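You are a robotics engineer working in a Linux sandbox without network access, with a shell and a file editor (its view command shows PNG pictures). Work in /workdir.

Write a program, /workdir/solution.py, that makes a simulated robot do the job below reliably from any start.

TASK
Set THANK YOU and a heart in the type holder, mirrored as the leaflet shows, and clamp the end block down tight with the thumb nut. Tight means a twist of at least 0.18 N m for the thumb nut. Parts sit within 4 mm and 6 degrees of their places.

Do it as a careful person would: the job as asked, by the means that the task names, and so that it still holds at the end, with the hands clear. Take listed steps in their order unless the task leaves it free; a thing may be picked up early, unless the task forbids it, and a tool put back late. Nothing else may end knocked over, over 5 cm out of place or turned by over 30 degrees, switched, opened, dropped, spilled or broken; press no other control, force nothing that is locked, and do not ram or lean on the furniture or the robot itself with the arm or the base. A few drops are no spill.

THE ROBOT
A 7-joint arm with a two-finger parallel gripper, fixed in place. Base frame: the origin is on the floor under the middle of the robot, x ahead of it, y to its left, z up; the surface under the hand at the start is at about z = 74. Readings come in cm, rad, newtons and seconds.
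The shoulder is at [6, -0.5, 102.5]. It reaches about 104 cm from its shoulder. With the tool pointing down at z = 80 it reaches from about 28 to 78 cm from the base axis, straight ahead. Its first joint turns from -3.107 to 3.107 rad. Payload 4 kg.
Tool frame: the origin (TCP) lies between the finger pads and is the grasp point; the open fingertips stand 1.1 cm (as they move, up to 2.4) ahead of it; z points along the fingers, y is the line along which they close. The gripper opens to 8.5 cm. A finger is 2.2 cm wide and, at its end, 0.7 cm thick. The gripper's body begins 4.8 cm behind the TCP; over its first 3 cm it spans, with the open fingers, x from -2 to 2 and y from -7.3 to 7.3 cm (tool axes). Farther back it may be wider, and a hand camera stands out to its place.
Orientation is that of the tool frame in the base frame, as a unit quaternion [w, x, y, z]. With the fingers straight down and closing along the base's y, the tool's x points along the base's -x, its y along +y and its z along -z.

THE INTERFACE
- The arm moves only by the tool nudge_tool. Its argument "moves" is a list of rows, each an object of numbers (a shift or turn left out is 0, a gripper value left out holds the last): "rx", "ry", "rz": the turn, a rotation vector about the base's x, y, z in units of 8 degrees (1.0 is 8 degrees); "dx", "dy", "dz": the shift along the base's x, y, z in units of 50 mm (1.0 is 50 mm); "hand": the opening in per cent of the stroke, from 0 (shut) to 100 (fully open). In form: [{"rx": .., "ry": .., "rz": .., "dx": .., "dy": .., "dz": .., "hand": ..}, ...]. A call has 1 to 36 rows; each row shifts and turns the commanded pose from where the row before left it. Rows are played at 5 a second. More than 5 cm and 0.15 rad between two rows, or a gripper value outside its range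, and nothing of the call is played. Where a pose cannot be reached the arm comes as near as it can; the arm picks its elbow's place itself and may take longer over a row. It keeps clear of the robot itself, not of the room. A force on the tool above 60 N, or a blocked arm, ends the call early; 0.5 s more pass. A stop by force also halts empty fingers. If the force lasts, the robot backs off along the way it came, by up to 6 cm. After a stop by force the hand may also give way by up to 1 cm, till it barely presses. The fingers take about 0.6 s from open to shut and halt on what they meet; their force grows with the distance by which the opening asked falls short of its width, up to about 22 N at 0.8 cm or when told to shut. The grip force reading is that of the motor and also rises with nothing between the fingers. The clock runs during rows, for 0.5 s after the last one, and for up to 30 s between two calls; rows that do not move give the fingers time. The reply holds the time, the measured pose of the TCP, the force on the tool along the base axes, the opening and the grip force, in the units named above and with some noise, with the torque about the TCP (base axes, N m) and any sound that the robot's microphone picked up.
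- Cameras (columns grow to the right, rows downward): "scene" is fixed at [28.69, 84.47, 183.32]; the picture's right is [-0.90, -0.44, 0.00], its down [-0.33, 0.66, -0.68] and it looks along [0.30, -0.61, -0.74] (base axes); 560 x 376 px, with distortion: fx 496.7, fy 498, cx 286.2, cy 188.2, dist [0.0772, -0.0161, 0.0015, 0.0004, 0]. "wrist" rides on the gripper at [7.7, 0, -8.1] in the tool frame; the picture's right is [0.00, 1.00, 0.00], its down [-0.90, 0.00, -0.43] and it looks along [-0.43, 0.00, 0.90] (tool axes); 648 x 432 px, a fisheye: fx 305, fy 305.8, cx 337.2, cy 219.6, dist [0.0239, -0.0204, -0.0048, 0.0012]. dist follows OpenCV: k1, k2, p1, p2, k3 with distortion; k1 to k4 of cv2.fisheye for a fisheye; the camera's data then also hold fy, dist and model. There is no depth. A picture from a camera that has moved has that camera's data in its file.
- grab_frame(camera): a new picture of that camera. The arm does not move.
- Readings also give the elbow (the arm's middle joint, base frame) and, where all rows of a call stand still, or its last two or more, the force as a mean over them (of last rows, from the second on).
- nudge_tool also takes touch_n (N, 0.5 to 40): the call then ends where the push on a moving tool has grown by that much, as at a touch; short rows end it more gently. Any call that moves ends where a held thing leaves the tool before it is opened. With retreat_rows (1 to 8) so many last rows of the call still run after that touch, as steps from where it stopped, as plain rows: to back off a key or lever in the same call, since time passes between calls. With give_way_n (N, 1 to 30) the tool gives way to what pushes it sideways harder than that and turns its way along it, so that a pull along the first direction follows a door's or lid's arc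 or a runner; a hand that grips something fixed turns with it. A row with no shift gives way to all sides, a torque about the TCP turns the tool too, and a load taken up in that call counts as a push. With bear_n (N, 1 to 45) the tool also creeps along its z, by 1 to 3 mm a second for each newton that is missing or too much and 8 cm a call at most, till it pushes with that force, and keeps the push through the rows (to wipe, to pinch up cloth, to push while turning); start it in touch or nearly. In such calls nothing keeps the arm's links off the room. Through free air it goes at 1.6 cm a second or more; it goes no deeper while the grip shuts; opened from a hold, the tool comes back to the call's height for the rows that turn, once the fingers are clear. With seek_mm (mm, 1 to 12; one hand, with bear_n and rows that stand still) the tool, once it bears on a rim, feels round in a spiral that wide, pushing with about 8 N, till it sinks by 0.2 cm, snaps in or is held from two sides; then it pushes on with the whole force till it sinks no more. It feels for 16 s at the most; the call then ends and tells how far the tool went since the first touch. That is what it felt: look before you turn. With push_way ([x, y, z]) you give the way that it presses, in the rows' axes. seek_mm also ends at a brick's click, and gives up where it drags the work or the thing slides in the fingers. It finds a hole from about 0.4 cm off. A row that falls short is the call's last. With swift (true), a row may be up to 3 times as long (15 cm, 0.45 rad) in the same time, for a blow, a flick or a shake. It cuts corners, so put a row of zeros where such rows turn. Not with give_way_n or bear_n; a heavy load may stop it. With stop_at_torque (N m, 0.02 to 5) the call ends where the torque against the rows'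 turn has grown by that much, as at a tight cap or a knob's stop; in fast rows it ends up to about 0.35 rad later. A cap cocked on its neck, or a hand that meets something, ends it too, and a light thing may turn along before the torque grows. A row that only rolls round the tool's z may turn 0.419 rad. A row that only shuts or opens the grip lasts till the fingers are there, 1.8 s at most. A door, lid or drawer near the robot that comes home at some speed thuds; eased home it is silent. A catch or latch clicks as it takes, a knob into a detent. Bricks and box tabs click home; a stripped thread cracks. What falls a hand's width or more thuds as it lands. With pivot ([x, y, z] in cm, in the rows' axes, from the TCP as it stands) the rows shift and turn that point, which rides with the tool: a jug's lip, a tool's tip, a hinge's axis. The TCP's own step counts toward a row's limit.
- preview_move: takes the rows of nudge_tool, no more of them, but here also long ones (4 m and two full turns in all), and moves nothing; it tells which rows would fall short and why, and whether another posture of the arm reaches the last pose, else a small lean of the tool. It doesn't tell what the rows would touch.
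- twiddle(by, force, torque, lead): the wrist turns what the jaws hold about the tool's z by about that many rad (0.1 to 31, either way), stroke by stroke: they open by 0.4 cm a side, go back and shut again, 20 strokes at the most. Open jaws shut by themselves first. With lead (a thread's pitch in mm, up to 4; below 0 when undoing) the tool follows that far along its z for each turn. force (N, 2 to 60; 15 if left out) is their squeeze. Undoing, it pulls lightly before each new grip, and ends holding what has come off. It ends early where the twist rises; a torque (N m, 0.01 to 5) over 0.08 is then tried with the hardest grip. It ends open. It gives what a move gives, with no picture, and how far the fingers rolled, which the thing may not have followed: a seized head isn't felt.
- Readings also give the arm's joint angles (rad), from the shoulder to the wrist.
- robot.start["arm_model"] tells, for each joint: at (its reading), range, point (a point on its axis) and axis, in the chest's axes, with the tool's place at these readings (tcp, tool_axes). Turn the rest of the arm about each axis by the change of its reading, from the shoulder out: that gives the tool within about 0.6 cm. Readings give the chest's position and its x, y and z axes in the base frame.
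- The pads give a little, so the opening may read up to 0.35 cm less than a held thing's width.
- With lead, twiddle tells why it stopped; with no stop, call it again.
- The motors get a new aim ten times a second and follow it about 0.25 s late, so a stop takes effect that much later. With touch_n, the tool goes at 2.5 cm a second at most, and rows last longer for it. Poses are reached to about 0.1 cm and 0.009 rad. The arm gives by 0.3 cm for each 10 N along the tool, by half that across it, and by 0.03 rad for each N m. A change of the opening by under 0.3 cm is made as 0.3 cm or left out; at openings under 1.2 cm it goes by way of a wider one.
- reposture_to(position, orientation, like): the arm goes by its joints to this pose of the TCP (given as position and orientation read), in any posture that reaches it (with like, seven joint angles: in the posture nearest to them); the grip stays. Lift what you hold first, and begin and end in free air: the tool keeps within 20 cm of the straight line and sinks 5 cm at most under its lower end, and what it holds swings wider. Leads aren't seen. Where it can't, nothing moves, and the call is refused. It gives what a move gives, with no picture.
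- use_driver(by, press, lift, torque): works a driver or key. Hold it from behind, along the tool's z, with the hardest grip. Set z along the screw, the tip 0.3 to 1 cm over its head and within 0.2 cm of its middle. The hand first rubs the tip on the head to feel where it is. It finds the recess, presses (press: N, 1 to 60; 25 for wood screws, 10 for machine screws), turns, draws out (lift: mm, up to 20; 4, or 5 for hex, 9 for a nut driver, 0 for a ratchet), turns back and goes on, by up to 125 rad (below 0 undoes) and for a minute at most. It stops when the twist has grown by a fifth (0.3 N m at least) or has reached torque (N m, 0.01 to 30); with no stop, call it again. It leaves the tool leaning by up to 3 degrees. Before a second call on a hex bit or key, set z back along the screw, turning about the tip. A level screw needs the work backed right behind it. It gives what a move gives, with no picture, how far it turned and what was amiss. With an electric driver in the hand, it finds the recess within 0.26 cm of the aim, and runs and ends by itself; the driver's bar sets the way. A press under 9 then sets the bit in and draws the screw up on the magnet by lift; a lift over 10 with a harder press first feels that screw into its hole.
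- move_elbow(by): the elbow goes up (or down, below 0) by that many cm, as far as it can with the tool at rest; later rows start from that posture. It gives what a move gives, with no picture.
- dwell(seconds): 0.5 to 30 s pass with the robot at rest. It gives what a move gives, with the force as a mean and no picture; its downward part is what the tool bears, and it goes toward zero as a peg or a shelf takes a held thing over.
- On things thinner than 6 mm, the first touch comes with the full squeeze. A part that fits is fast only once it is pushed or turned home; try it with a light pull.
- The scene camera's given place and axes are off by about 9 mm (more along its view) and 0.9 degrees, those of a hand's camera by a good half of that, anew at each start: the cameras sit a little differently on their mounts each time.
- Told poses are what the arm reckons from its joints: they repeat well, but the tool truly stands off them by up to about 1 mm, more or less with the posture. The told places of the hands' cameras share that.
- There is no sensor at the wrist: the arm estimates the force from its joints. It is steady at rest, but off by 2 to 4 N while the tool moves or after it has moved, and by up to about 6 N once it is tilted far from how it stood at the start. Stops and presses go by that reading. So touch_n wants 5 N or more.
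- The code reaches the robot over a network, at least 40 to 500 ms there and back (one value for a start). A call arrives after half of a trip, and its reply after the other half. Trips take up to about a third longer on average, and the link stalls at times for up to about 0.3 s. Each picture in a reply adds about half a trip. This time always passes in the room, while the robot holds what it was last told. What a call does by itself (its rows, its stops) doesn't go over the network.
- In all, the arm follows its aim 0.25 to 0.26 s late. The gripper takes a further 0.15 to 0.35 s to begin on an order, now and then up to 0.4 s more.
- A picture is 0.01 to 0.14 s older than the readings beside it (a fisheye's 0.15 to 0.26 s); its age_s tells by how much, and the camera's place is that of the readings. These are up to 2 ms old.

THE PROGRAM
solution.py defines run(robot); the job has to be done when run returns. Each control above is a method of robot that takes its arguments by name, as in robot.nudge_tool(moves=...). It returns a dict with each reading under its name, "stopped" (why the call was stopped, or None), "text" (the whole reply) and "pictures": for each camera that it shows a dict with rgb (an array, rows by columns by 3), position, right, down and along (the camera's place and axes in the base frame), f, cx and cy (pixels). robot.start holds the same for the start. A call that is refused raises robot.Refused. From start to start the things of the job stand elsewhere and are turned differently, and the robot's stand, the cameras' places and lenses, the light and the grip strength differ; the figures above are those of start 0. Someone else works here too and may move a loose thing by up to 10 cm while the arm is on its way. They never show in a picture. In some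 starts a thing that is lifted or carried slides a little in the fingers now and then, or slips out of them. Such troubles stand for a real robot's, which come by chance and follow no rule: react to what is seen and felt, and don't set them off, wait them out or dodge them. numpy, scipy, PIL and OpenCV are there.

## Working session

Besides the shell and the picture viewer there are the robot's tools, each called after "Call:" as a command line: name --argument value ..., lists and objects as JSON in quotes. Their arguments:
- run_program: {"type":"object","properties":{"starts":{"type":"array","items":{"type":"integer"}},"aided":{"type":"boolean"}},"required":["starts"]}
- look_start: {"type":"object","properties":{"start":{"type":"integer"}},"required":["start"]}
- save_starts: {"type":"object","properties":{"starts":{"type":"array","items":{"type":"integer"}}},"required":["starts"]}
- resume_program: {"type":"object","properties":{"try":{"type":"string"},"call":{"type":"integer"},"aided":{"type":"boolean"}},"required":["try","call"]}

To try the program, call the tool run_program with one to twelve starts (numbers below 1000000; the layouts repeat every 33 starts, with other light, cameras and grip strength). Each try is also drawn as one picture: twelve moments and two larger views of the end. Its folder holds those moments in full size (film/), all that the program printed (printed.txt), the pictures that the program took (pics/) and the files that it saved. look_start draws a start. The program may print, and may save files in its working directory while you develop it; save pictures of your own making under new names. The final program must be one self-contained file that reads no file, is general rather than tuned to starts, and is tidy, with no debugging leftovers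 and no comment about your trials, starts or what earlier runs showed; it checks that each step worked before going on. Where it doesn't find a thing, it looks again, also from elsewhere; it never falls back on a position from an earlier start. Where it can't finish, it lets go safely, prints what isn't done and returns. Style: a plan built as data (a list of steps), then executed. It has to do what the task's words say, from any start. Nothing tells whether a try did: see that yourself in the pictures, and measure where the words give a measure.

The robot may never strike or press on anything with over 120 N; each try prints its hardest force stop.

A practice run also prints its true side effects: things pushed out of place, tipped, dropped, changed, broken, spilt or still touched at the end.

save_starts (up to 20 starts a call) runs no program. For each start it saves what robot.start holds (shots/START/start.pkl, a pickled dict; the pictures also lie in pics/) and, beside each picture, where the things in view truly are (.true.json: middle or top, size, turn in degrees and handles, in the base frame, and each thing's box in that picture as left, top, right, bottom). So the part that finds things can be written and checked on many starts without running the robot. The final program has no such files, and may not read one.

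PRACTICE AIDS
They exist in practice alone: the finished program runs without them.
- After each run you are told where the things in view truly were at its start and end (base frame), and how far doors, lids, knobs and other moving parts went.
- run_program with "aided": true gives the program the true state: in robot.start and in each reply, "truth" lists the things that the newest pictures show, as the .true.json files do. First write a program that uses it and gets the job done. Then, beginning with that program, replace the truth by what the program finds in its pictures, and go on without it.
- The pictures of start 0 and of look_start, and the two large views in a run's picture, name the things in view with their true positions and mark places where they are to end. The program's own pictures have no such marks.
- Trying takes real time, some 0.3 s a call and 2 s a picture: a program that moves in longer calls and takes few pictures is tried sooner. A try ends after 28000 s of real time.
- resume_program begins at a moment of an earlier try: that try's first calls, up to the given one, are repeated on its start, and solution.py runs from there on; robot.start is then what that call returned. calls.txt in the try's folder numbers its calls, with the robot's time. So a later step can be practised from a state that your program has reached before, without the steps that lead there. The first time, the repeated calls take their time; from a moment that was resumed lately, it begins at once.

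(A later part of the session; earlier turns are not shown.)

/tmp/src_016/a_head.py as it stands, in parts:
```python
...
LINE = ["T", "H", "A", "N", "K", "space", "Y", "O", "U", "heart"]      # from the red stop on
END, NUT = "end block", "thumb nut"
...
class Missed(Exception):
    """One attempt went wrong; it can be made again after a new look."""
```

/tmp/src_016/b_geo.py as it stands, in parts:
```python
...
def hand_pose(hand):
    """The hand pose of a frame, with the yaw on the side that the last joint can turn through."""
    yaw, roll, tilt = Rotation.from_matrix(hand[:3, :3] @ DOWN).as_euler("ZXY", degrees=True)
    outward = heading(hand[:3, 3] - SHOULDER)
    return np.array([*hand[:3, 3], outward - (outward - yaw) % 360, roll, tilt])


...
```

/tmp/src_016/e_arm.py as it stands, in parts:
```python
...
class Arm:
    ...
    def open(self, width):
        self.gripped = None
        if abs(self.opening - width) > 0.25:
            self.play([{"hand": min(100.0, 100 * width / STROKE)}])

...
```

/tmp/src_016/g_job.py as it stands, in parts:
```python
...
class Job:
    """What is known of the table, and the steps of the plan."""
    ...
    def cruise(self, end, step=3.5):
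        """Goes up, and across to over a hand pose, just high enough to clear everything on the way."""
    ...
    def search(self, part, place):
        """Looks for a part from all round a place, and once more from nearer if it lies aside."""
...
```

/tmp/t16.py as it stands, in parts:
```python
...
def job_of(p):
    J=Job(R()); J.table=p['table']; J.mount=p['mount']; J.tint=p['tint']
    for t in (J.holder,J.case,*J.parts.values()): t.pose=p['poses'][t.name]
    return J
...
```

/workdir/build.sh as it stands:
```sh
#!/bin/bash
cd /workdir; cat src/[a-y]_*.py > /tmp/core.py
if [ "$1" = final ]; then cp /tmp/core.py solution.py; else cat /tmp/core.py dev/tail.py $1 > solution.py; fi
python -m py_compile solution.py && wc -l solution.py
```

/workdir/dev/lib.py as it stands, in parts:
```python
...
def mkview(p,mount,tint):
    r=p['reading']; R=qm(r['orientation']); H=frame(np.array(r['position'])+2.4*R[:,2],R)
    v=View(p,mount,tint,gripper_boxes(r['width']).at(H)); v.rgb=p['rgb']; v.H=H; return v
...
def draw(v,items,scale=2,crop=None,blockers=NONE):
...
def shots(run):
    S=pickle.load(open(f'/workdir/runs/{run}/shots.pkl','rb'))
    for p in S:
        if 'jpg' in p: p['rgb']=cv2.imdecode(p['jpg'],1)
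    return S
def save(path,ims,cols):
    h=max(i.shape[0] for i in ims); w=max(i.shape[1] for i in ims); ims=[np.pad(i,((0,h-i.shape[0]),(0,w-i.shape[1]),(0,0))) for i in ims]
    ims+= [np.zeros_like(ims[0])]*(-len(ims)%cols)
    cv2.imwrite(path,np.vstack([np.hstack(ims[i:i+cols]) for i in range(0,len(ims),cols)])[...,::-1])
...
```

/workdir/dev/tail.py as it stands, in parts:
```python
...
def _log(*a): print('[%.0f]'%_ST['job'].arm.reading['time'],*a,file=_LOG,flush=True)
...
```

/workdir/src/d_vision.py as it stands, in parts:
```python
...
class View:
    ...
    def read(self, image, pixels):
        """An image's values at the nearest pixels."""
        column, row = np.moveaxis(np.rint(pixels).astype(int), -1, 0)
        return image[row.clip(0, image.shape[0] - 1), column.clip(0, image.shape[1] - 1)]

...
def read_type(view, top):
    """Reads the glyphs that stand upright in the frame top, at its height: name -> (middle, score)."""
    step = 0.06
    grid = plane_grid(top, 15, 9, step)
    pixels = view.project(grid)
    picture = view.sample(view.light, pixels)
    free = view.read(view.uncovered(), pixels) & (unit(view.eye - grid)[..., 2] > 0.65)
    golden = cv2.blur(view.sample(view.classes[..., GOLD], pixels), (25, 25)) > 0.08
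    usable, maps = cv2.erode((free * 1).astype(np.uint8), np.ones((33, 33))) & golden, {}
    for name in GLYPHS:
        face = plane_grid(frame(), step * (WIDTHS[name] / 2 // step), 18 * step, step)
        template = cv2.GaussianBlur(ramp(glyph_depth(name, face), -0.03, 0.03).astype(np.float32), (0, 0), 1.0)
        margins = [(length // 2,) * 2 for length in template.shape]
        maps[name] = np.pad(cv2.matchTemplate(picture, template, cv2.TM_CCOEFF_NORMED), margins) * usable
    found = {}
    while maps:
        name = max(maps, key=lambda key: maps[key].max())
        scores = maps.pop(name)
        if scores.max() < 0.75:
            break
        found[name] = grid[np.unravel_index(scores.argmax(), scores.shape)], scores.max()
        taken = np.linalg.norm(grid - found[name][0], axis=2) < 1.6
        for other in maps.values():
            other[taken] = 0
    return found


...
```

```bash
cd /workdir && sed -i 's/found\[name\] = grid\[np.unravel_index(scores.argmax(), scores.shape)\], scores.max()/found[name] = grid[np.unravel_index(scores.argmax(), scores.shape)].copy(), scores.max()/' src/d_vision.py && OMP_NUM_THREADS=1 python /tmp/t34.py 016_start100 | tr ';' '\n' | tail -6; ./build.sh
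```

```text
 spots 274 21.9
 spots 274 21.9
 spot 274 36.7
 
 [-0.03 -0.64  0.25  0.15 -0.11 -0.64] 73.972 [73.   16.85 73.97] [('T', [71.74, -12.33, 75.47]), ('space', [67.78, -10.21, 75.41]), ('end block', [77.52, 45.2, 74.77]), ('thumb nut', [65.58, 38.0, 74.77])]
{'classes': ('float16', 3), 'light': ('float32', 1), 'channels': ('float32', 4), 'lit': ('bool', 0)}
1543 solution.py
```

```bash
cd /workdir && cat > dev/drop.py <<'E'

# ---- fault injection for practice: lets some parts fall on the way
_DR={'rng':None,'todo':None}
_put0=Job.put
def _put_drop(self,part,transfer):
    if _DR['rng'] is None:
        _DR['rng']=np.random.default_rng(int(abs(self.mount[0])*1e6))
        _DR['todo']=set(_DR['rng'].choice(LINE,3,replace=False).tolist())|{END,NUT}
    rng=_DR['rng']
    if part.name in _DR['todo']:
        _DR['todo'].discard(part.name)
        end=hand_pose(transfer.target@np.linalg.inv(self.carried[1])); start=self.arm.pose
        mid=start+(end-start)*rng.uniform(0.15,0.9); mid[2]=self.table+rng.uniform(5,6.5); mid[5]=min(45,mid[5]+rng.uniform(10,40))
        self.cruise(mid,1.3)
        self.arm.open(self.arm.opening+1.0)
        _log('DROP',part.name,self.arm.pose)
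        raise Missed('test drop')
    return _put0(self,part,transfer)
Job.put=_put_drop
E
./build.sh dev/drop.py
```

```text
1562 solution.py
```

Call:
run_program --starts '[71,72,76,78,81,84,89,95]' --aided true

```text
start 71: the program ran to its end; ended at 420 s after 183 calls; force stops 0; side effects: none; picture: runs/017_start71/film.png
truly, at the start (base frame, cm): letter t block middle [56.1, -16.8, 75.7], turned -102.0 degrees; letter h block middle [48.2, -10.5, 75.7], turned -102.0 degrees; letter a block middle [54.5, -2.4, 75.7], turned -102.0 degrees; letter n block middle [50.1, -1.5, 75.7], turned -102.0 degrees; letter k block middle [58.0, -7.8, 75.7], turned -102.0 degrees; blank space block middle [51.7, -15.9, 75.4], turned -102.0 degrees; letter y block middle [49.2, -6.0, 75.7], turned -102.0 degrees; letter o block middle [58.9, -3.3, 75.7], turned -102.0 degrees; letter u block middle [52.6, -11.4, 75.7], turned -102.0 degrees; heart type block middle [55.2, -21.3, 75.7], turned -102.0 degrees; end block middle [50.6, 17.0, 74.8], turned -62.0 degrees; thumb nut middle [51.0, 32.9, 74.8], turned 96.0 degrees; type holder middle [63.0, 17.2, 76.0], turned -90.0 degrees
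truly, at the end (base frame, cm): letter t block middle [63.0, 7.8, 76.4], turned -90.0 degrees; letter h block middle [52.0, -3.7, 75.4], turned 120.0 degrees; letter a block middle [54.5, -2.4, 75.7], turned -102.0 degrees; letter n block middle [50.1, -1.5, 75.7], turned -102.0 degrees; letter k block middle [58.0, -7.8, 75.7], turned -102.0 degrees; blank space block middle [51.7, -15.9, 75.4], turned -102.0 degrees; letter y block middle [49.1, -6.0, 75.7], turned -101.0 degrees; letter o block middle [58.9, -3.3, 75.7], turned -102.0 degrees; letter u block middle [52.6, -11.4, 75.7], turned -102.0 degrees; heart type block middle [55.2, -21.3, 75.7], turned -102.0 degrees; end block middle [50.6, 17.0, 74.8], turned -62.0 degrees; thumb nut middle [51.0, 32.9, 74.8], turned 96.0 degrees; type holder middle [63.0, 17.2, 76.0], turned -90.0 degrees; letter v block middle [53.6, -6.9, 75.7], turned -102.0 degrees; letter e block middle [57.0, -12.3, 75.7], turned -102.0 degrees; type case middle [52.6, -11.4, 74.4], turned -102.0 degrees
Stopped: the H wouldn't go to its place.
Not done: set the H block; set the A block; set the N block; set the K block; set the space block; set the Y block; set the O block; set the U block; set the heart block; check the line of type; put the end block over the stud; put the thumb nut on the stud; tighten the thumb nut; check the finished holder

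start 72: the program ran to its end; ended at 934 s after 541 calls; force stops 0; side effects: none; picture: runs/017_start72/film.png
truly, at the start (base frame, cm): letter t block middle [60.1, -15.5, 75.7], turned -115.0 degrees; letter h block middle [54.0, -7.5, 75.7], turned -115.0 degrees; letter a block middle [62.0, -1.2, 75.7], turned -115.0 degrees; letter n block middle [57.9, 0.8, 75.7], turned -115.0 degrees; letter k block middle [64.1, -7.2, 75.7], turned -115.0 degrees; blank space block middle [56.0, -13.6, 75.4], turned -115.0 degrees; letter y block middle [55.9, -3.4, 75.7], turned -115.0 degrees; letter o block middle [66.0, -3.1, 75.7], turned -115.0 degrees; letter u block middle [58.0, -9.5, 75.7], turned -115.0 degrees; heart type block middle [58.1, -19.7, 75.7], turned -115.0 degrees; end block middle [51.6, 23.4, 74.8], turned -40.0 degrees; thumb nut middle [71.6, 39.2, 74.8], turned -57.0 degrees; letter v block middle [60.0, -5.3, 75.7], turned -115.0 degrees; letter e block middle [62.1, -11.4, 75.7], turned -115.0 degrees; letter l block middle [54.1, -17.8, 75.7], turned -115.0 degrees; type case middle [58.0, -9.5, 74.4], turned -115.0 degrees
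truly, at the end (base frame, cm): letter t block middle [63.0, 12.7, 76.4], turned -90.0 degrees; letter h block middle [63.0, 14.4, 76.4], turned -89.0 degrees; letter a block middle [63.0, 16.3, 76.4], turned -89.0 degrees; letter n block middle [63.0, 18.2, 76.4], turned -90.0 degrees; letter k block middle [63.0, 19.9, 76.4], turned -89.0 degrees; blank space block middle [63.0, 21.3, 76.1], turned -89.0 degrees; letter y block middle [63.0, 22.7, 76.4], turned -89.0 degrees; letter o block middle [63.0, 24.6, 76.4], turned 90.0 degrees; letter u block middle [58.0, -9.5, 75.7], turned -115.0 degrees; heart type block middle [58.1, -19.7, 75.7], turned -115.0 degrees; end block middle [51.6, 23.4, 74.8], turned -40.0 degrees; thumb nut middle [71.6, 39.2, 74.8], turned -57.0 degrees; type holder middle [63.0, 22.2, 76.0], turned -90.0 degrees; leaflet middle [88.0, 13.7, 87.3], turned -86.0 degrees; letter v block middle [60.0, -5.3, 75.7], turned -115.0 degrees; type case middle [58.0, -9.5, 74.4], turned -115.0 degrees
Stopped: the O wouldn't go to its place.
Not done: set the O block; set the U block; set the heart block; check the line of type; put the end block over the stud; put the thumb nut on the stud; tighten the thumb nut; check the finished holder

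start 76: the program ran to its end; ended at 1239 s after 589 calls; force stops 0; side effects: none; picture: runs/017_start76/film.png
truly, at the start (base frame, cm): letter t block middle [66.4, -11.5, 75.7], turned -96.0 degrees; letter h block middle [58.0, -6.0, 75.7], turned -96.0 degrees; letter a block middle [63.4, 2.7, 75.7], turned -96.0 degrees; letter n block middle [58.9, 3.2, 75.7], turned -96.0 degrees; letter k block middle [67.4, -2.3, 75.7], turned -96.0 degrees; blank space block middle [62.0, -11.0, 75.4], turned -96.0 degrees; letter y block middle [58.5, -1.4, 75.7], turned -96.0 degrees; letter o block middle [67.9, 2.3, 75.7], turned -96.0 degrees; letter u block middle [62.5, -6.4, 75.7], turned -96.0 degrees; heart type block middle [66.0, -16.0, 75.7], turned -96.0 degrees; end block middle [51.1, 19.5, 74.8], turned -74.0 degrees; thumb nut middle [70.2, 48.1, 74.8], turned 174.0 degrees; letter v block middle [62.9, -1.9, 75.7], turned -96.0 degrees; type holder middle [68.0, 22.2, 76.0], turned -90.0 degrees; type case middle [62.5, -6.4, 74.4], turned -96.0 degrees; letter e block middle [66.9, -6.9, 75.7], turned -96.0 degrees
truly, at the end (base frame, cm): letter t block middle [68.0, 12.7, 76.4], turned -90.0 degrees; letter h block middle [68.0, 14.3, 76.4], turned -90.0 degrees; letter a block middle [68.0, 16.2, 76.4], turned -90.0 degrees; letter n block middle [67.9, 18.1, 76.4], turned -90.0 degrees; letter k block middle [68.0, 19.9, 76.4], turned -90.0 degrees; blank space block middle [68.0, 21.3, 76.2], turned -90.0 degrees; letter y block middle [68.0, 22.7, 76.4], turned -90.0 degrees; letter o block middle [68.0, 24.5, 76.4], turned -90.0 degrees; letter u block middle [68.0, 26.4, 76.4], turned -90.0 degrees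; heart type block middle [68.0, 28.4, 76.4], turned -91.0 degrees; end block middle [68.0, 31.4, 76.0], turned -90.0 degrees; thumb nut middle [68.0, 31.4, 77.6], turned 132.0 degrees; type holder middle [68.0, 22.2, 76.0], turned -90.0 degrees; leaflet middle [93.6, 9.1, 87.3], turned -78.0 degrees; letter v block middle [62.9, -1.9, 75.7], turned -96.0 degrees; letter e block middle [66.9, -6.9, 75.7], turned -96.0 degrees
The line is set and the thumb nut is tight.

start 78: the program ran to its end; ended at 1197 s after 614 calls; force stops 0; side effects: none; picture: runs/017_start78/film.png
truly, at the start (base frame, cm): letter t block middle [59.7, -5.1, 75.7], turned -67.0 degrees; letter h block middle [49.6, -4.4, 75.7], turned -67.0 degrees; letter a block middle [50.0, 5.8, 75.7], turned -67.0 degrees; letter n block middle [45.9, 4.0, 75.7], turned -67.0 degrees; letter k block middle [56.0, 3.4, 75.7], turned -67.0 degrees; blank space block middle [55.5, -6.9, 75.4], turned -67.0 degrees; letter y block middle [47.7, -0.2, 75.7], turned -67.0 degrees; letter o block middle [54.2, 7.6, 75.7], turned -67.0 degrees; letter u block middle [53.7, -2.6, 75.7], turned -67.0 degrees; heart type block middle [61.5, -9.3, 75.7], turned -67.0 degrees; end block middle [77.2, 45.8, 74.8], turned -45.0 degrees; thumb nut middle [71.3, 20.6, 74.8], turned -31.0 degrees; letter v block middle [51.9, 1.6, 75.7], turned -67.0 degrees; letter e block middle [57.8, -0.8, 75.7], turned -67.0 degrees; type case middle [53.7, -2.6, 74.4], turned -67.0 degrees; letter l block middle [57.3, -11.1, 75.7], turned -67.0 degrees
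truly, at the end (base frame, cm): letter t block middle [63.0, 17.7, 76.4], turned -90.0 degrees; letter h block middle [63.0, 19.4, 76.4], turned -90.0 degrees; letter a block middle [63.0, 21.3, 76.4], turned -90.0 degrees; letter n block middle [63.0, 23.2, 76.4], turned -90.0 degrees; letter k block middle [63.0, 24.9, 76.4], turned -90.0 degrees; blank space block middle [63.0, 26.3, 76.1], turned 90.0 degrees; letter y block middle [63.0, 27.7, 76.4], turned -90.0 degrees; letter o block middle [63.0, 29.5, 76.4], turned -90.0 degrees; letter u block middle [63.0, 31.5, 76.4], turned -90.0 degrees; heart type block middle [63.0, 33.5, 76.4], turned -90.0 degrees; end block middle [63.0, 36.4, 76.0], turned 91.0 degrees; thumb nut middle [63.0, 36.4, 77.6], turned 34.0 degrees; type holder middle [63.0, 27.2, 76.0], turned -90.0 degrees; leaflet middle [93.0, 29.1, 87.3], turned -92.0 degrees; letter v block middle [51.9, 1.6, 75.7], turned -67.0 degrees; letter e block middle [57.8, -0.8, 75.7], turned -67.0 degrees
The line is set and the thumb nut is tight.

start 81: the program ran to its end; ended at 440 s after 168 calls; force stops 0; side effects: none; picture: runs/017_start81/film.png
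truly, at the start (base frame, cm): letter t block middle [64.0, -19.5, 75.7], turned -102.0 degrees; letter h block middle [56.2, -13.0, 75.7], turned -102.0 degrees; letter a block middle [62.6, -5.0, 75.7], turned -102.0 degrees; letter n block middle [58.2, -4.0, 75.7], turned -102.0 degrees; letter k block middle [66.0, -10.5, 75.7], turned -102.0 degrees; blank space block middle [59.6, -18.5, 75.4], turned -102.0 degrees; letter y block middle [57.2, -8.5, 75.7], turned -102.0 degrees; letter o block middle [67.0, -6.0, 75.7], turned -102.0 degrees; letter u block middle [60.6, -14.0, 75.7], turned -102.0 degrees; heart type block middle [63.0, -23.9, 75.7], turned -102.0 degrees; end block middle [52.6, 22.4, 74.8], turned 24.0 degrees; thumb nut middle [69.5, 31.1, 74.8], turned -73.0 degrees; type holder middle [63.0, 17.2, 76.0], turned -90.0 degrees
truly, at the end (base frame, cm): letter t block middle [64.3, -7.3, 75.3], turned 41.0 degrees; letter h block middle [56.2, -13.0, 75.7], turned -102.0 degrees; letter a block middle [62.6, -5.0, 75.7], turned -102.0 degrees; letter n block middle [58.2, -4.0, 75.7], turned -102.0 degrees; letter k block middle [66.4, -10.6, 75.7], turned -106.0 degrees; blank space block middle [59.6, -18.5, 75.4], turned -102.0 degrees; letter y block middle [57.2, -8.5, 75.7], turned -102.0 degrees; letter o block middle [67.0, -6.0, 75.7], turned -102.0 degrees; letter u block middle [60.6, -14.0, 75.7], turned -102.0 degrees; heart type block middle [63.0, -23.9, 75.7], turned -102.0 degrees; end block middle [52.6, 22.4, 74.8], turned 24.0 degrees; thumb nut middle [69.5, 31.1, 74.8], turned -73.0 degrees; type holder middle [63.0, 17.2, 76.0], turned -90.0 degrees; letter v block middle [61.5, -9.5, 75.7], turned -102.0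 degrees; type case middle [60.6, -14.0, 74.4], turned -102.0 degrees; letter e block middle [65.0, -15.0, 75.7], turned -102.0 degrees
Stopped: the T wouldn't go to its place.
Not done: set the T block; set the H block; set the A block; set the N block; set the K block; set the space block; set the Y block; set the O block; set the U block; set the heart block; check the line of type; put the end block over the stud; put the thumb nut on the stud; tighten the thumb nut; check the finished holder

start 84: the program ran to its end; ended at 1203 s after 634 calls; force stops 0; side effects: none; picture: runs/017_start84/film.png
truly, at the start (base frame, cm): letter t block middle [67.8, -21.9, 75.7], turned -122.0 degrees; letter h block middle [62.6, -13.2, 75.7], turned -122.0 degrees; letter a block middle [71.2, -7.7, 75.7], turned -122.0 degrees; letter n block middle [67.4, -5.4, 75.7], turned -122.0 degrees; letter k block middle [72.6, -14.0, 75.7], turned -122.0 degrees; blank space block middle [64.0, -19.5, 75.4], turned -122.0 degrees; letter y block middle [65.0, -9.3, 75.7], turned -122.0 degrees; letter o block middle [75.0, -10.1, 75.7], turned -122.0 degrees; letter u block middle [66.4, -15.6, 75.7], turned -122.0 degrees; heart type block middle [65.4, -25.8, 75.7], turned -122.0 degrees; end block middle [78.6, 34.4, 74.8], turned -21.0 degrees; thumb nut middle [63.7, 15.8, 74.8], turned 56.0 degrees; letter v block middle [68.8, -11.7, 75.7], turned -122.0 degrees; type holder middle [73.0, 17.2, 76.0], turned -90.0 degrees; type case middle [66.4, -15.6, 74.4], turned -122.0 degrees; letter l block middle [61.6, -23.4, 75.7], turned -122.0 degrees
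truly, at the end (base frame, cm): letter t block middle [73.0, 7.8, 76.4], turned -90.0 degrees; letter h block middle [73.0, 9.4, 76.4], turned -90.0 degrees; letter a block middle [73.0, 11.3, 76.4], turned -90.0 degrees; letter n block middle [73.0, 13.2, 76.4], turned 90.0 degrees; letter k block middle [72.9, 14.9, 76.4], turned -90.0 degrees; blank space block middle [73.0, 16.3, 76.1], turned -90.0 degrees; letter y block middle [73.0, 17.7, 76.4], turned -89.0 degrees; letter o block middle [72.9, 19.5, 76.4], turned -89.0 degrees; letter u block middle [72.9, 21.5, 76.4], turned -90.0 degrees; heart type block middle [72.9, 23.5, 76.4], turned -89.0 degrees; end block middle [72.9, 26.5, 76.0], turned 90.0 degrees; thumb nut middle [72.9, 26.4, 77.6], turned -56.0 degrees; type holder middle [72.9, 17.2, 76.0], turned -90.0 degrees; leaflet middle [100.5, 17.1, 87.3], turned -87.0 degrees; letter v block middle [68.8, -11.6, 75.7], turned -121.0 degrees; type case middle [66.4, -15.6, 74.4], turned -122.0 degrees
The line is set and the thumb nut is tight.

start 89: the program ran to its end; ended at 1070 s after 588 calls; force stops 0; side effects: none; picture: runs/017_start89/film.png
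truly, at the start (base frame, cm): letter t block middle [59.9, -24.9, 75.7], turned -122.0 degrees; letter h block middle [54.6, -16.3, 75.7], turned -122.0 degrees; letter a block middle [63.2, -10.8, 75.7], turned -122.0 degrees; letter n block middle [59.4, -8.5, 75.7], turned -122.0 degrees; letter k block middle [64.7, -17.1, 75.7], turned -122.0 degrees; blank space block middle [56.0, -22.6, 75.4], turned -122.0 degrees; letter y block middle [57.0, -12.4, 75.7], turned -122.0 degrees; letter o block middle [67.1, -13.2, 75.7], turned -122.0 degrees; letter u block middle [58.4, -18.7, 75.7], turned -122.0 degrees; heart type block middle [57.5, -28.9, 75.7], turned -122.0 degrees; end block middle [44.9, 7.6, 74.8], turned 103.0 degrees; thumb nut middle [49.3, 28.4, 74.8], turned 24.0 degrees; letter l block middle [53.6, -26.5, 75.7], turned -122.0 degrees; type case middle [58.4, -18.7, 74.4], turned -122.0 degrees; letter v block middle [60.8, -14.8, 75.7], turned -122.0 degrees; letter e block middle [62.3, -21.0, 75.7], turned -122.0 degrees
truly, at the end (base frame, cm): letter t block middle [63.0, 2.7, 76.4], turned -90.0 degrees; letter h block middle [63.0, 4.3, 76.4], turned -90.0 degrees; letter a block middle [63.0, 6.2, 76.4], turned -90.0 degrees; letter n block middle [63.0, 8.1, 76.4], turned -90.0 degrees; letter k block middle [63.0, 9.9, 76.4], turned -90.0 degrees; blank space block middle [62.9, 11.3, 76.2], turned -90.0 degrees; letter y block middle [63.0, 12.7, 76.4], turned -90.0 degrees; letter o block middle [62.9, 14.5, 76.4], turned -90.0 degrees; letter u block middle [63.0, 16.4, 76.4], turned -90.0 degrees; heart type block middle [62.9, 18.5, 76.4], turned -90.0 degrees; end block middle [62.9, 21.4, 76.0], turned 90.0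 degrees; thumb nut middle [62.9, 21.4, 77.6], turned 84.0 degrees; type holder middle [63.0, 12.2, 76.0], turned -90.0 degrees; leaflet middle [87.6, 18.4, 87.3], turned -95.0 degrees; letter v block middle [60.8, -14.8, 75.7], turned -122.0 degrees; type case middle [58.4, -18.7, 74.4], turned -122.0 degrees
The line is set and the thumb nut is tight.

start 95: the program ran to its end; ended at 1337 s after 736 calls; force stops 0; side effects: none; picture: runs/017_start95/film.png
truly, at the start (base frame, cm): letter t block middle [57.5, -9.8, 75.7], turned -107.0 degrees; letter h block middle [50.3, -2.8, 75.7], turned -107.0 degrees; letter a block middle [57.3, 4.7, 75.7], turned -107.0 degrees; letter n block middle [53.0, 6.0, 75.7], turned -107.0 degrees; letter k block middle [60.2, -1.0, 75.7], turned -107.0 degrees; blank space block middle [53.2, -8.5, 75.4], turned -107.0 degrees; letter y block middle [51.6, 1.6, 75.7], turned -107.0 degrees; letter o block middle [61.6, 3.4, 75.7], turned -107.0 degrees; letter u block middle [54.6, -4.1, 75.7], turned -107.0 degrees; heart type block middle [56.2, -14.2, 75.7], turned -107.0 degrees; end block middle [54.3, 32.6, 74.8], turned -176.0 degrees; thumb nut middle [71.3, 19.4, 74.8], turned -15.0 degrees; letter l block middle [51.9, -12.9, 75.7], turned -107.0 degrees; letter e block middle [58.9, -5.4, 75.7], turned -107.0 degrees; type case middle [54.6, -4.1, 74.4], turned -107.0 degrees; letter v block middle [55.9, 0.3, 75.7], turned -107.0 degrees
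truly, at the end (base frame, cm): letter t block middle [63.0, 17.7, 76.4], turned -90.0 degrees; letter h block middle [63.0, 19.3, 76.4], turned -90.0 degrees; letter a block middle [63.0, 21.2, 76.4], turned -90.0 degrees; letter n block middle [63.0, 23.1, 76.4], turned 90.0 degrees; letter k block middle [63.0, 24.9, 76.4], turned -90.0 degrees; blank space block middle [63.0, 26.3, 76.1], turned -90.0 degrees; letter y block middle [63.0, 27.6, 76.4], turned -90.0 degrees; letter o block middle [63.0, 29.4, 76.4], turned -90.0 degrees; letter u block middle [63.0, 31.3, 76.4], turned -90.0 degrees; heart type block middle [63.0, 33.3, 76.4], turned -90.0 degrees; end block middle [63.0, 36.4, 76.0], turned -90.0 degrees; thumb nut middle [63.0, 36.4, 77.6], turned 43.0 degrees; type holder middle [63.0, 27.2, 76.0], turned -90.0 degrees; leaflet middle [89.1, 16.6, 87.3], turned -97.0 degrees; letter v block middle [55.9, 0.3, 75.7], turned -107.0 degrees; type case middle [54.6, -4.1, 74.4], turned -107.0 degrees
The line is set and the thumb nut is tight.
```

```bash
cd /workdir && for s in 71 81; do echo "=== $s"; sed -n '/DROP/,$p' runs/017_start$s/log.txt | grep -vE "cand|track .* True|LET_GO|END cpu" | cut -c1-185 | awk '!/SEARCH/' | head -12; done; echo == 72;  sed -n '/PLACE O/,$p' runs/017_start72/log.txt | grep -vE "cand|LET_GO|END cpu|SEARCH|holder" | grep -vE "track [^O]" | cut -c1-175 | head -30
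```

```text
=== 71
[136] DROP H [ 51.56  -5.72  79.53 -99.35  -0.25  30.18]
[153]   spot H True [52.02 -3.86 75.43] y0.0 up[1. 0. 0.] TRUE [52.0, -3.7, 75.4] y120.0 t90
[153] RAISE Missed no way to grip the H in choose
[175]   spot H True [52.03 -3.83 75.43] y0.0 up[-1. -0.  0.] TRUE [52.0, -3.7, 75.4] y120.0 t90
[175] RAISE Missed no way to grip the H in choose
[201]   spot H True [52.04 -3.83 75.43] y0.0 up[ 1. -0. -0.] TRUE [52.0, -3.7, 75.4] y120.0 t90
[201] RAISE Missed no way to grip the H in choose
[223]   spot H True [52.02 -3.82 75.43] y133.3 up[ 1. -0. -0.] TRUE [52.0, -3.7, 75.4] y120.0 t90
[223] RAISE Missed no way to grip the H in choose
[244]   spot H True [52.03 -3.83 75.43] y0.0 up[1. 0. 0.] TRUE [52.0, -3.7, 75.4] y120.0 t90
[244] RAISE Missed no way to grip the H in choose
[278]   spot H True [52.02 -3.84 75.43] y62.4 up[ 1.  0. -0.] TRUE [52.0, -3.7, 75.4] y120.0 t90
=== 81
[122] DROP T [ 63.58  -8.97  79.53 -97.9    0.02  34.4 ]
[143]   spot T True [64.16 -7.33 75.27] y55.3 up[ 1. -0. -0.] TRUE [64.3, -7.3, 75.3] y41.0 t90
[143] RAISE Missed no way to grip the T in choose
[167]   spot T True [64.15 -7.34 75.27] y0.0 up[ 1.  0. -0.] TRUE [64.3, -7.3, 75.3] y41.0 t90
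[167] RAISE Missed no way to grip the T in choose
[196]   spot T True [64.15 -7.33 75.27] y-124.8 up[-1. -0. -0.] TRUE [64.3, -7.3, 75.3] y41.0 t90
[196] RAISE Missed no way to grip the T in choose
[220]   spot T True [64.15 -7.34 75.27] y54.3 up[ 1.  0. -0.] TRUE [64.3, -7.3, 75.3] y41.0 t90
[220] RAISE Missed no way to grip the T in choose
[244]   spot T True [64.15 -7.32 75.27] y55.0 up[ 1.  0. -0.] TRUE [64.3, -7.3, 75.3] y41.0 t90
[244] RAISE Missed no way to grip the T in choose
[281]   spot T True [64.15 -7.32 75.27] y-84.4 up[ 1. -0.  0.] TRUE [64.3, -7.3, 75.3] y41.0 t90
== 72
[519] PLACE O call 291 shot 88 cpu 72
[519]   choose [  66.07   -2.75   75.38 -115.12    0.      0.  ] -> [ 62.93  24.8   76.08 -89.95   0.     0.  ] True w 2.4 hold [-0.3  -0.   -0.05]
[522]   track O True sup 0.90 lk 0.94 [65.96 -3.03 75.43] y-116.4 up[0. 0. 1.] TRUE [66.0, -3.1, 75.7] y-115.0 t0
[526]   hold [-0.46  0.02  0.01] d [-0.07  0.02  0.02] ang 0.2 est [65.91 -3.08 75.41] TRUE [66.0, -3.1, 75.7] y-117.0 t0
[533] DROP O [ 63.7   17.7   80.01 -97.03  -0.05  34.35]
[549]   spot O True [72.63 18.77 75.13] y104.4 up[-0.  1. -0.] TRUE [72.7, 18.6, 75.0] y15.0 t90
[565]   spot O True [72.71 18.66 74.89] y16.0 up[ 0. -0. -1.] TRUE [72.7, 18.6, 75.0] y15.0 t90
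[565]   choose [ 72.66  18.83  74.86 -73.98   0.   -30.  ] -> [ 43.9   35.91  75.32 -46.18   0.    60.  ] False w 2.0 hold [-0.18  0.    0.07]
[573]   track O True sup 0.85 lk 0.81 [72.76 18.7  74.89] y15.9 up[ 0. -0. -1.] TRUE [72.7, 18.6, 75.0] y15.0 t90
[577]   hold [-0.33 -0.03  0.15] d [-0.09 -0.03  0.05] ang 0.2 est [72.76 18.59 74.89] TRUE [72.8, 18.7, 75.0] y-1.0 t90
[584]   hold [-0.39 -0.08  0.19] d [-0.07 -0.04  0.04] ang 0.1 est [43.86 35.9  79.66] TRUE [44.0, 36.0, 79.8] y134.0 t91
[594]   release err [-0.05  0.05 -0.02] goal [43.92 35.89 75.13] [-3.2, 0.7, 2.9] TRUE [44.0, 36.0, 75.2] y134.0 t91
[598]   track O True sup 0.94 lk 0.50 [44.04 36.08 75.13] y43.6 up[ 0. -1. -0.] TRUE [44.0, 36.0, 75.2] y134.0 t90
[598]   choose [  44.07   36.05   75.25 -226.42    0.     60.  ] -> [  44.     35.8    74.89 -226.18    0.    -30.  ] False w 2.0 hold [-0.13  0.    0.03]
[608]   track O True sup 0.46 lk 0.55 [44.06 36.03 75.13] y43.0 up[ 0. -1. -0.] TRUE [44.0, 36.0, 75.2] y134.0 t90
[612]   hold [-0.17  0.   -0.07] d [0. 0. 0.] ang 0.0 est [44.02 35.99 75.13] TRUE [44.1, 36.0, 75.2] y133.0 t90
[615]   hold [-0.17  0.   -0.07] d [0. 0. 0.] ang 0.0 est [43.98 35.8  76.48] TRUE [44.1, 35.8, 76.5] y-141.0 t90
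[620]   release err [ 0.04 -0.03  0.08] goal [43.92 35.89 74.93] [-2.7, -0.7, -0.2] TRUE [44.0, 35.9, 75.0] y-142.0 t90
[623]   track O False sup 0.42 lk 0.55 [44.05 35.94 74.93] y43.5 up[-0.  0.  1.] TRUE [44.0, 35.9, 75.0] y-136.0 t90
[637]   track O False sup 0.40 lk 0.55 [44.03 35.88 74.93] y44.0 up[-0.  0.  1.] TRUE [44.0, 35.9, 75.0] y-136.0 t90
[648]   spot O True [44.03 35.9  74.91] y-136.0 up[ 0.  0. -1.] TRUE [44.0, 35.9, 75.0] y-136.0 t90
[648]   choose [  44.16   35.77   74.88 -226.      0.    -30.  ] -> [  43.94   35.87   75.32 -226.18    0.     60.  ] False w 2.0 hold [-0.18  0.    0.07]
[656]   track O True sup 0.89 lk 0.88 [44.1  35.89 74.91] y-136.5 up[ 0.  0. -1.] TRUE [44.0, 35.9, 75.0] y-136.0 t90
[660]   hold [-0.24 -0.11  0.1 ] d [-0.05 -0.11  0.03] ang 0.1 est [44.16 36.03 74.91] TRUE [44.2, 36.0, 75.0] y-136.0 t90
[664]   hold [-0.38 -0.11  0.12] d [-0.15  0.    0.02] ang 1.9 est [43.89 35.97 76.29] TRUE [43.8, 36.0, 76.5] y134.0 t90
[668]   release err [-0.05 -0.03 -0.06] goal [43.92 35.89 75.13] [-1.8, -2.2, 0.0] TRUE [43.8, 35.9, 75.3] y134.0 t90
[671]   track O True sup 0.89 lk 0.56 [43.88 35.93 75.13] y-136.1 up[-0. -1.  0.] TRUE [43.8, 35.9, 75.2] y134.0 t90
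[671]   choose [ 43.85  35.95  75.25 -46.14   0.    60.  ] -> [ 43.83  35.98  74.89 -46.18   0.   -30.  ] False w 2.0 hold [-0.12  0.    0.03]
[681]   track O True sup 0.45 lk 0.46 [43.78 36.03 75.13] y-135.1 up[-0. -1.  0.] TRUE [43.8, 35.9, 75.2] y134.0 t90
[685]   hold [-0.08  0.13 -0.05] d [-0.01  0.13 -0.01] ang 0.2 est [43.87 36.09 75.13] TRUE [43.9, 36.0, 75.2] y135.0 t90
```

```bash
cd /workdir && cat > /tmp/t35.py <<'E'
exec(open('/tmp/t16.py').read().split("if __name__")[0])
ims=[]
for run,n in (('017_start71','H'),('017_start81','T')):
    S=shots(run); I=[i for i,p in enumerate(S) if p['tag'].startswith('search')][4:8]
    for i in I:
        p=S[i]; J=job_of(p); v=mkview(p,J.mount,J.tint); ims.append(draw(v,[],2,(J.parts[n].centre,70)))
S=shots('017_start72'); I=[i for i,p in enumerate(S) if p['tag']=='search O']; print(I)
for k in (I[4:8],I[8:12]):
  for i in k:
    p=S[i]; J=job_of(p); v=mkview(p,J.mount,J.tint); ims.append(draw(v,[],4,(J.parts['O'].centre,35)))
save('/tmp/v.png',ims,4)
E
python /tmp/t35.py
```

```text
[90, 91, 92, 93, 94, 95, 96, 97, 110, 111, 112, 113, 126, 127, 128, 129, 142, 143, 144, 145, 151, 152, 153, 154]
```

View /tmp/v.png

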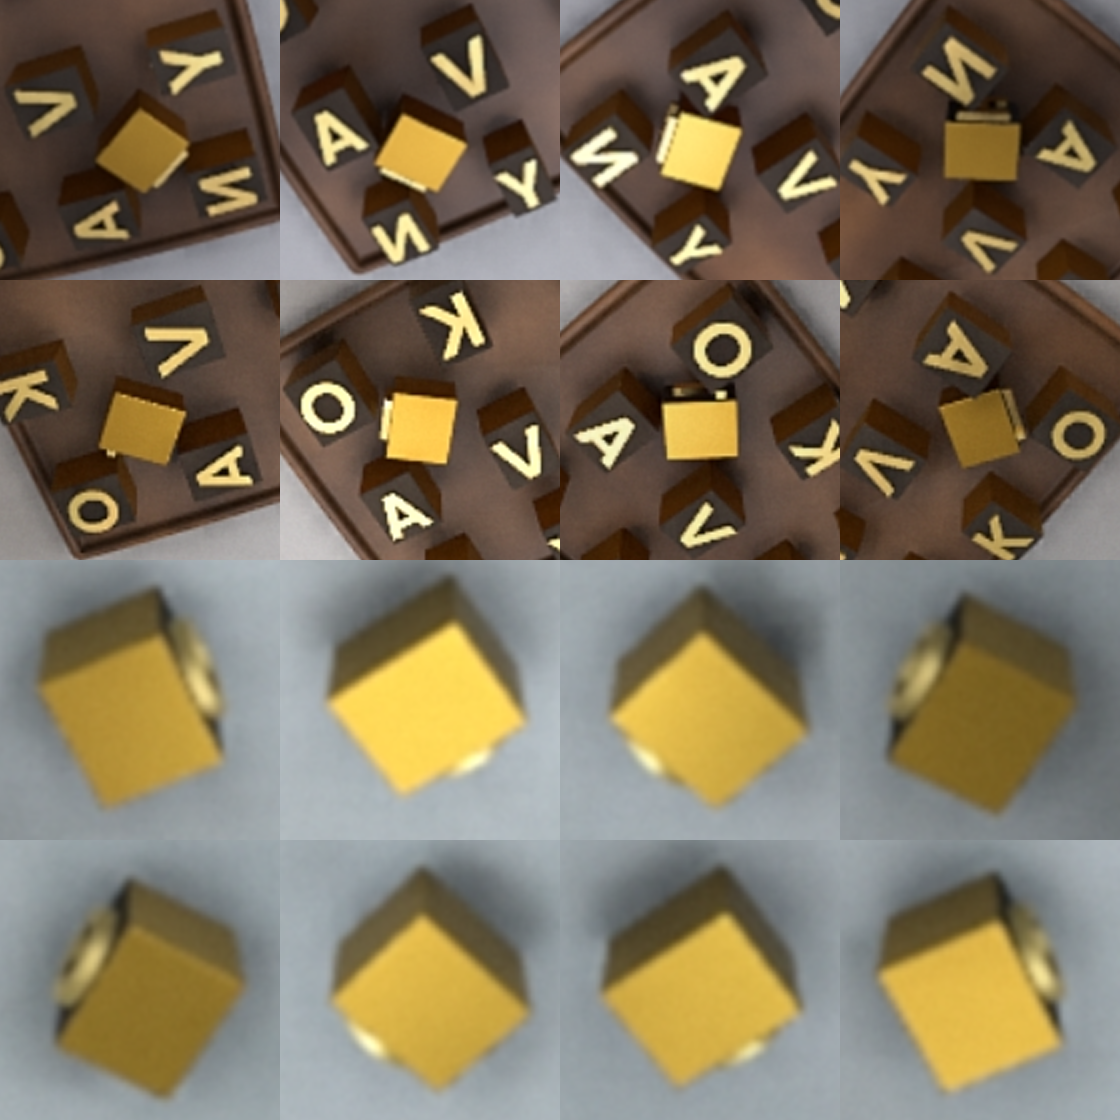

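```bash
cd /workdir && python - <<'E'
import glob,re,numpy as np
for f in sorted(glob.glob('runs/017*/log.txt')):
    out=[];on=False
    for l in open(f):
        if 'DROP' in l: on=True; out.append('|')
        if 'PLACE' in l: on=False
        m=re.search(r'spot (.+?) (True|False) \[(.*?)\] y(\S+) up\[(.*?)\] TRUE \[(.*?)\] y(\S+) t(\S+)',l)
        if m and on:
            up=np.array(m[5].split(),float); t=round(np.degrees(np.arccos(np.clip(up[2],-1,1)))); d=np.linalg.norm((np.array(m[3].split(),float)-np.array(m[6].split(','),float))[:2])
            s=f"{m[1][:3]}{'' if m[2]=='True' else '(no)'}:{t}/{m[8]}"+(f"(d{d:.1f})" if d>0.3 else '')
            if out[-1]!=s: out.append(s)
        if on and 'choose' in l: out.append('>' if 'True' in l else 'r')
        if on and 'RAISE' in l and 'no way' not in l: out.append('!'+l.split('Missed')[-1].strip()[:28])
    print(f[14:16],*out)
E
```

```text
71 | H:90/90 r H:90/90 r H:90/90 r H:90/90 r H:90/90 r H:90/90 r H:90/90 r H:90/90 r H:90/90 r H:90/90 r H:90/90 r ![418] RAISE Failed the H wou
72 | A:180/90 r r !the A isn't where it was in  A:90/90 r r !the A isn't where it was in  A:90/90 r > | K:90/90 r > | O:90/90 O:180/90 r r O:180/90 r r O:180/90 r r O:180/90 r r !the O isn't where it was in  O:90/90 r r > ![931] RAISE Failed the O wou
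76 | T:90/90 r !the T isn't where it was in  T:90/90 r !the T isn't where it was in  T:90/90 r > | A:90/90 r r > | spa:90/90 r > !the arm fell short of a pose spa:0/0 > | end:0/0 > | thu:0/0 >
78 | spa:0/0 > !a part left the fingers in p spa:0/0 > | Y:90/90 r > | hea:90/90 r > | end:0/0 > | thu:90/90 r !a part left the fingers in p thu:90/90 >
81 | T:90/90 r T:90/90 r T:90/90 r T:90/90 r T:90/90 r T:90/90 r T:90/90 r T:90/90 r T:90/90 r T:90/90 r T:90/90 r ![438] RAISE Failed the T wou
84 | T:90/90 r > | N:148/148 N:149/148 r r > | Y:14/15 > | end:36/36 > | thu:90/90 r >
89 | N:90/90 > | K:0/0 > | Y:90/90 r r > | end:0/0 > | thu:90/90 r >
95 | N:90/90 > | K:90/90 r !a part left the fingers in p K:90/90 r > !a part left the fingers in p K:90/90 r K:0/0 > | hea:90/90 r !a part left the fingers in p hea:90/90 r > | end:0/180 > | thu:180/180 r > !a part left the fingers in p thu:90/90 r !a part left the fingers in p thu:90/90 r >
```

```bash
cd /workdir && grep -h -B2 "isn't where it was" runs/017_start{72,76}/log.txt | grep -vE "RAISE|^--" | cut -c1-150; for s in 95 78; do echo == $s; grep -E "choose|hold |left the tool" runs/017_start$s/log.txt | grep -B3 "left the tool" | awk '/choose/{c=$0} /hold \[/&&!/choose/{h=$0} /left the tool/{print substr(c,1,150); print substr(h,1,75); print substr($0,1,100)}'; done
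```

```text
[226]   choose [ 43.85  35.82  75.25 -46.68  -0.    60.  ] -> [ 43.83  36.    74.89 -46.16   0.   -30.  ] False w 2.0 hold [-0.12 -0.    0.03]
[235]   track A False sup 0.25 lk 0.42 [43.87 35.77 75.13] y44.7 up[-0.  1.  0.] TRUE [43.7, 36.2, 75.2] y132.0 t90
[276]   choose [ 43.92  36.    75.25 -46.     0.    60.  ] -> [ 43.8   35.95  74.89 -16.16   0.   -30.  ] False w 2.0 hold [-0.13  0.    0.03]
[279]   track A False sup 0.43 lk 0.52 [43.99 35.93 75.13] y-135.8 up[ 0. -1. -0.] TRUE [43.9, 36.0, 75.2] y-136.0 t90
[829]   choose [ 43.81  36.02  75.25 -46.31   0.    60.  ] -> [ 43.83  35.98  74.89 -46.18   0.   -30.  ] False w 2.0 hold [-0.13 -0.    0.03]
[839]   track O False sup 0.45 lk 0.56 [43.82 35.96 75.13] y-135.8 up[-0. -1. -0.] TRUE [43.8, 35.9, 75.2] y134.0 t90
[137]   choose [ 67.38   7.53  74.92 -83.94   0.   -30.  ] -> [ 49.04  32.71  75.25 -82.19   0.    60.  ] False w 2.4 hold [-0.13  0.    0.28]
[150]   track T False sup 0.50 lk 0.17 [67.42  7.22 74.75] y0.0 up[-1.  0.  0.] TRUE [67.4, 7.5, 74.8] y99.0 t90
[170]   choose [ 67.37   7.58  75.01 -84.71   0.   -30.  ] -> [  48.92   32.64   75.3  -112.19    0.     60.  ] False w 2.4 hold [-0.13  0.    0.38]
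[183]   track T False sup 0.62 lk 0.16 [67.44  7.24 74.75] y173.5 up[ 1.  0. -0.] TRUE [67.4, 7.5, 74.8] y99.0 t90
== 95
[288]   choose [  56.56    3.88   75.67 -265.07   -0.     60.  ] -> [  49.98   19.93   74.91 -275.1     0.    -30.  ] False w 1.7 hold [-0.02  0.   -0
[306]   hold [ 0.05 -0.02 -0.02] d [ 0.01 -0.02  0.02] ang 0.1 est [56.55  
[306]   call 167 STOP row 17: the held thing left the tool; the comma [49.89, 18.73, 79.26] [-1.4, -
[352]   choose [  50.21   19.56   75.16 -245.02    0.     -7.5 ] -> [ 62.98  25.44  76.36 -89.99   0.    -7.5 ] True w 2.4 hold [-0.48  0.    0.25]
[359]   hold [-0.54 -0.03  0.25] d [-0.   -0.03  0.02] ang 0.0 est [49.98 2
[359]   call 201 STOP row 7: the held thing left the tool; the comman [51.79, 20.02, 81.62] [-1.5, 0
[618]   choose [  57.32   27.1    74.38 -147.36    0.      0.  ] -> [ 50.14  19.61  74.38 -65.1    0.     0.  ] False w 2.4 hold [ 0.35  0.   -0.7 ]
[631]   hold [ 0.34  0.02 -0.7 ] d [-0.02  0.02  0.03] ang 0.1 est [57.64 2
[631]   call 367 STOP row 7: the held thing left the tool; the comman [54.3, 23.82, 78.82] [-1.2, -0
[894]   choose [  44.16   34.42   75.31 -226.98   -0.     60.  ] -> [ 62.95  36.41  77.82 -45.     0.   -30.  ] True w 2.62 hold [-0.2 -0.  -0.3]
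[901]   hold [-0.15 -0.   -0.43] d [-0.01 -0.   -0.04] ang 0.1 est [43.8  3
[901]   call 513 STOP row 29: the held thing left the tool; the comma [57.43, 35.78, 82.15] [-1.1, 0
[944]   choose [  61.77   41.98   75.09 -237.55    0.      0.  ] -> [  43.83   35.09   75.09 -226.96    0.      0.  ] False w 2.62 hold [ 0.2  0.  -0.
[962]   hold [ 0.16 -0.01 -0.2 ] d [-0.07 -0.01  0.01] ang 0.1 est [61.86 4
[962]   call 540 STOP row 15: the held thing left the tool; the comma [46.78, 36.24, 79.55] [-0.8, 0
== 78
[290]   choose [ 56.67   2.95  75.54 -77.24   0.     0.  ] -> [ 62.98  27.11  76.17 -90.07   0.     0.  ] True w 2.4 hold [-0.8  0.   0. ]
[307]   hold [-0.76  0.01  0.02] d [0.01 0.01 0.03] ang 0.1 est [56.8   2.1
[307]   call 152 STOP row 6: the held thing left the tool; the comman [57.5, 5.98, 81.64] [-0.3, -1.
[753]   choose [  69.55   16.08   75.13 -159.45    0.      0.  ] -> [  43.97   35.02   75.13 -226.91    0.      0.  ] False w 2.62 hold [ 0.   0.  -0.
[774]   hold [-0.11 -0.03 -0.11] d [-0.06 -0.03  0.05] ang 0.0 est [69.47 1
[774]   call 395 STOP row 29: the held thing left the tool; the comma [44.35, 34.66, 81.81] [0.0, -0
```

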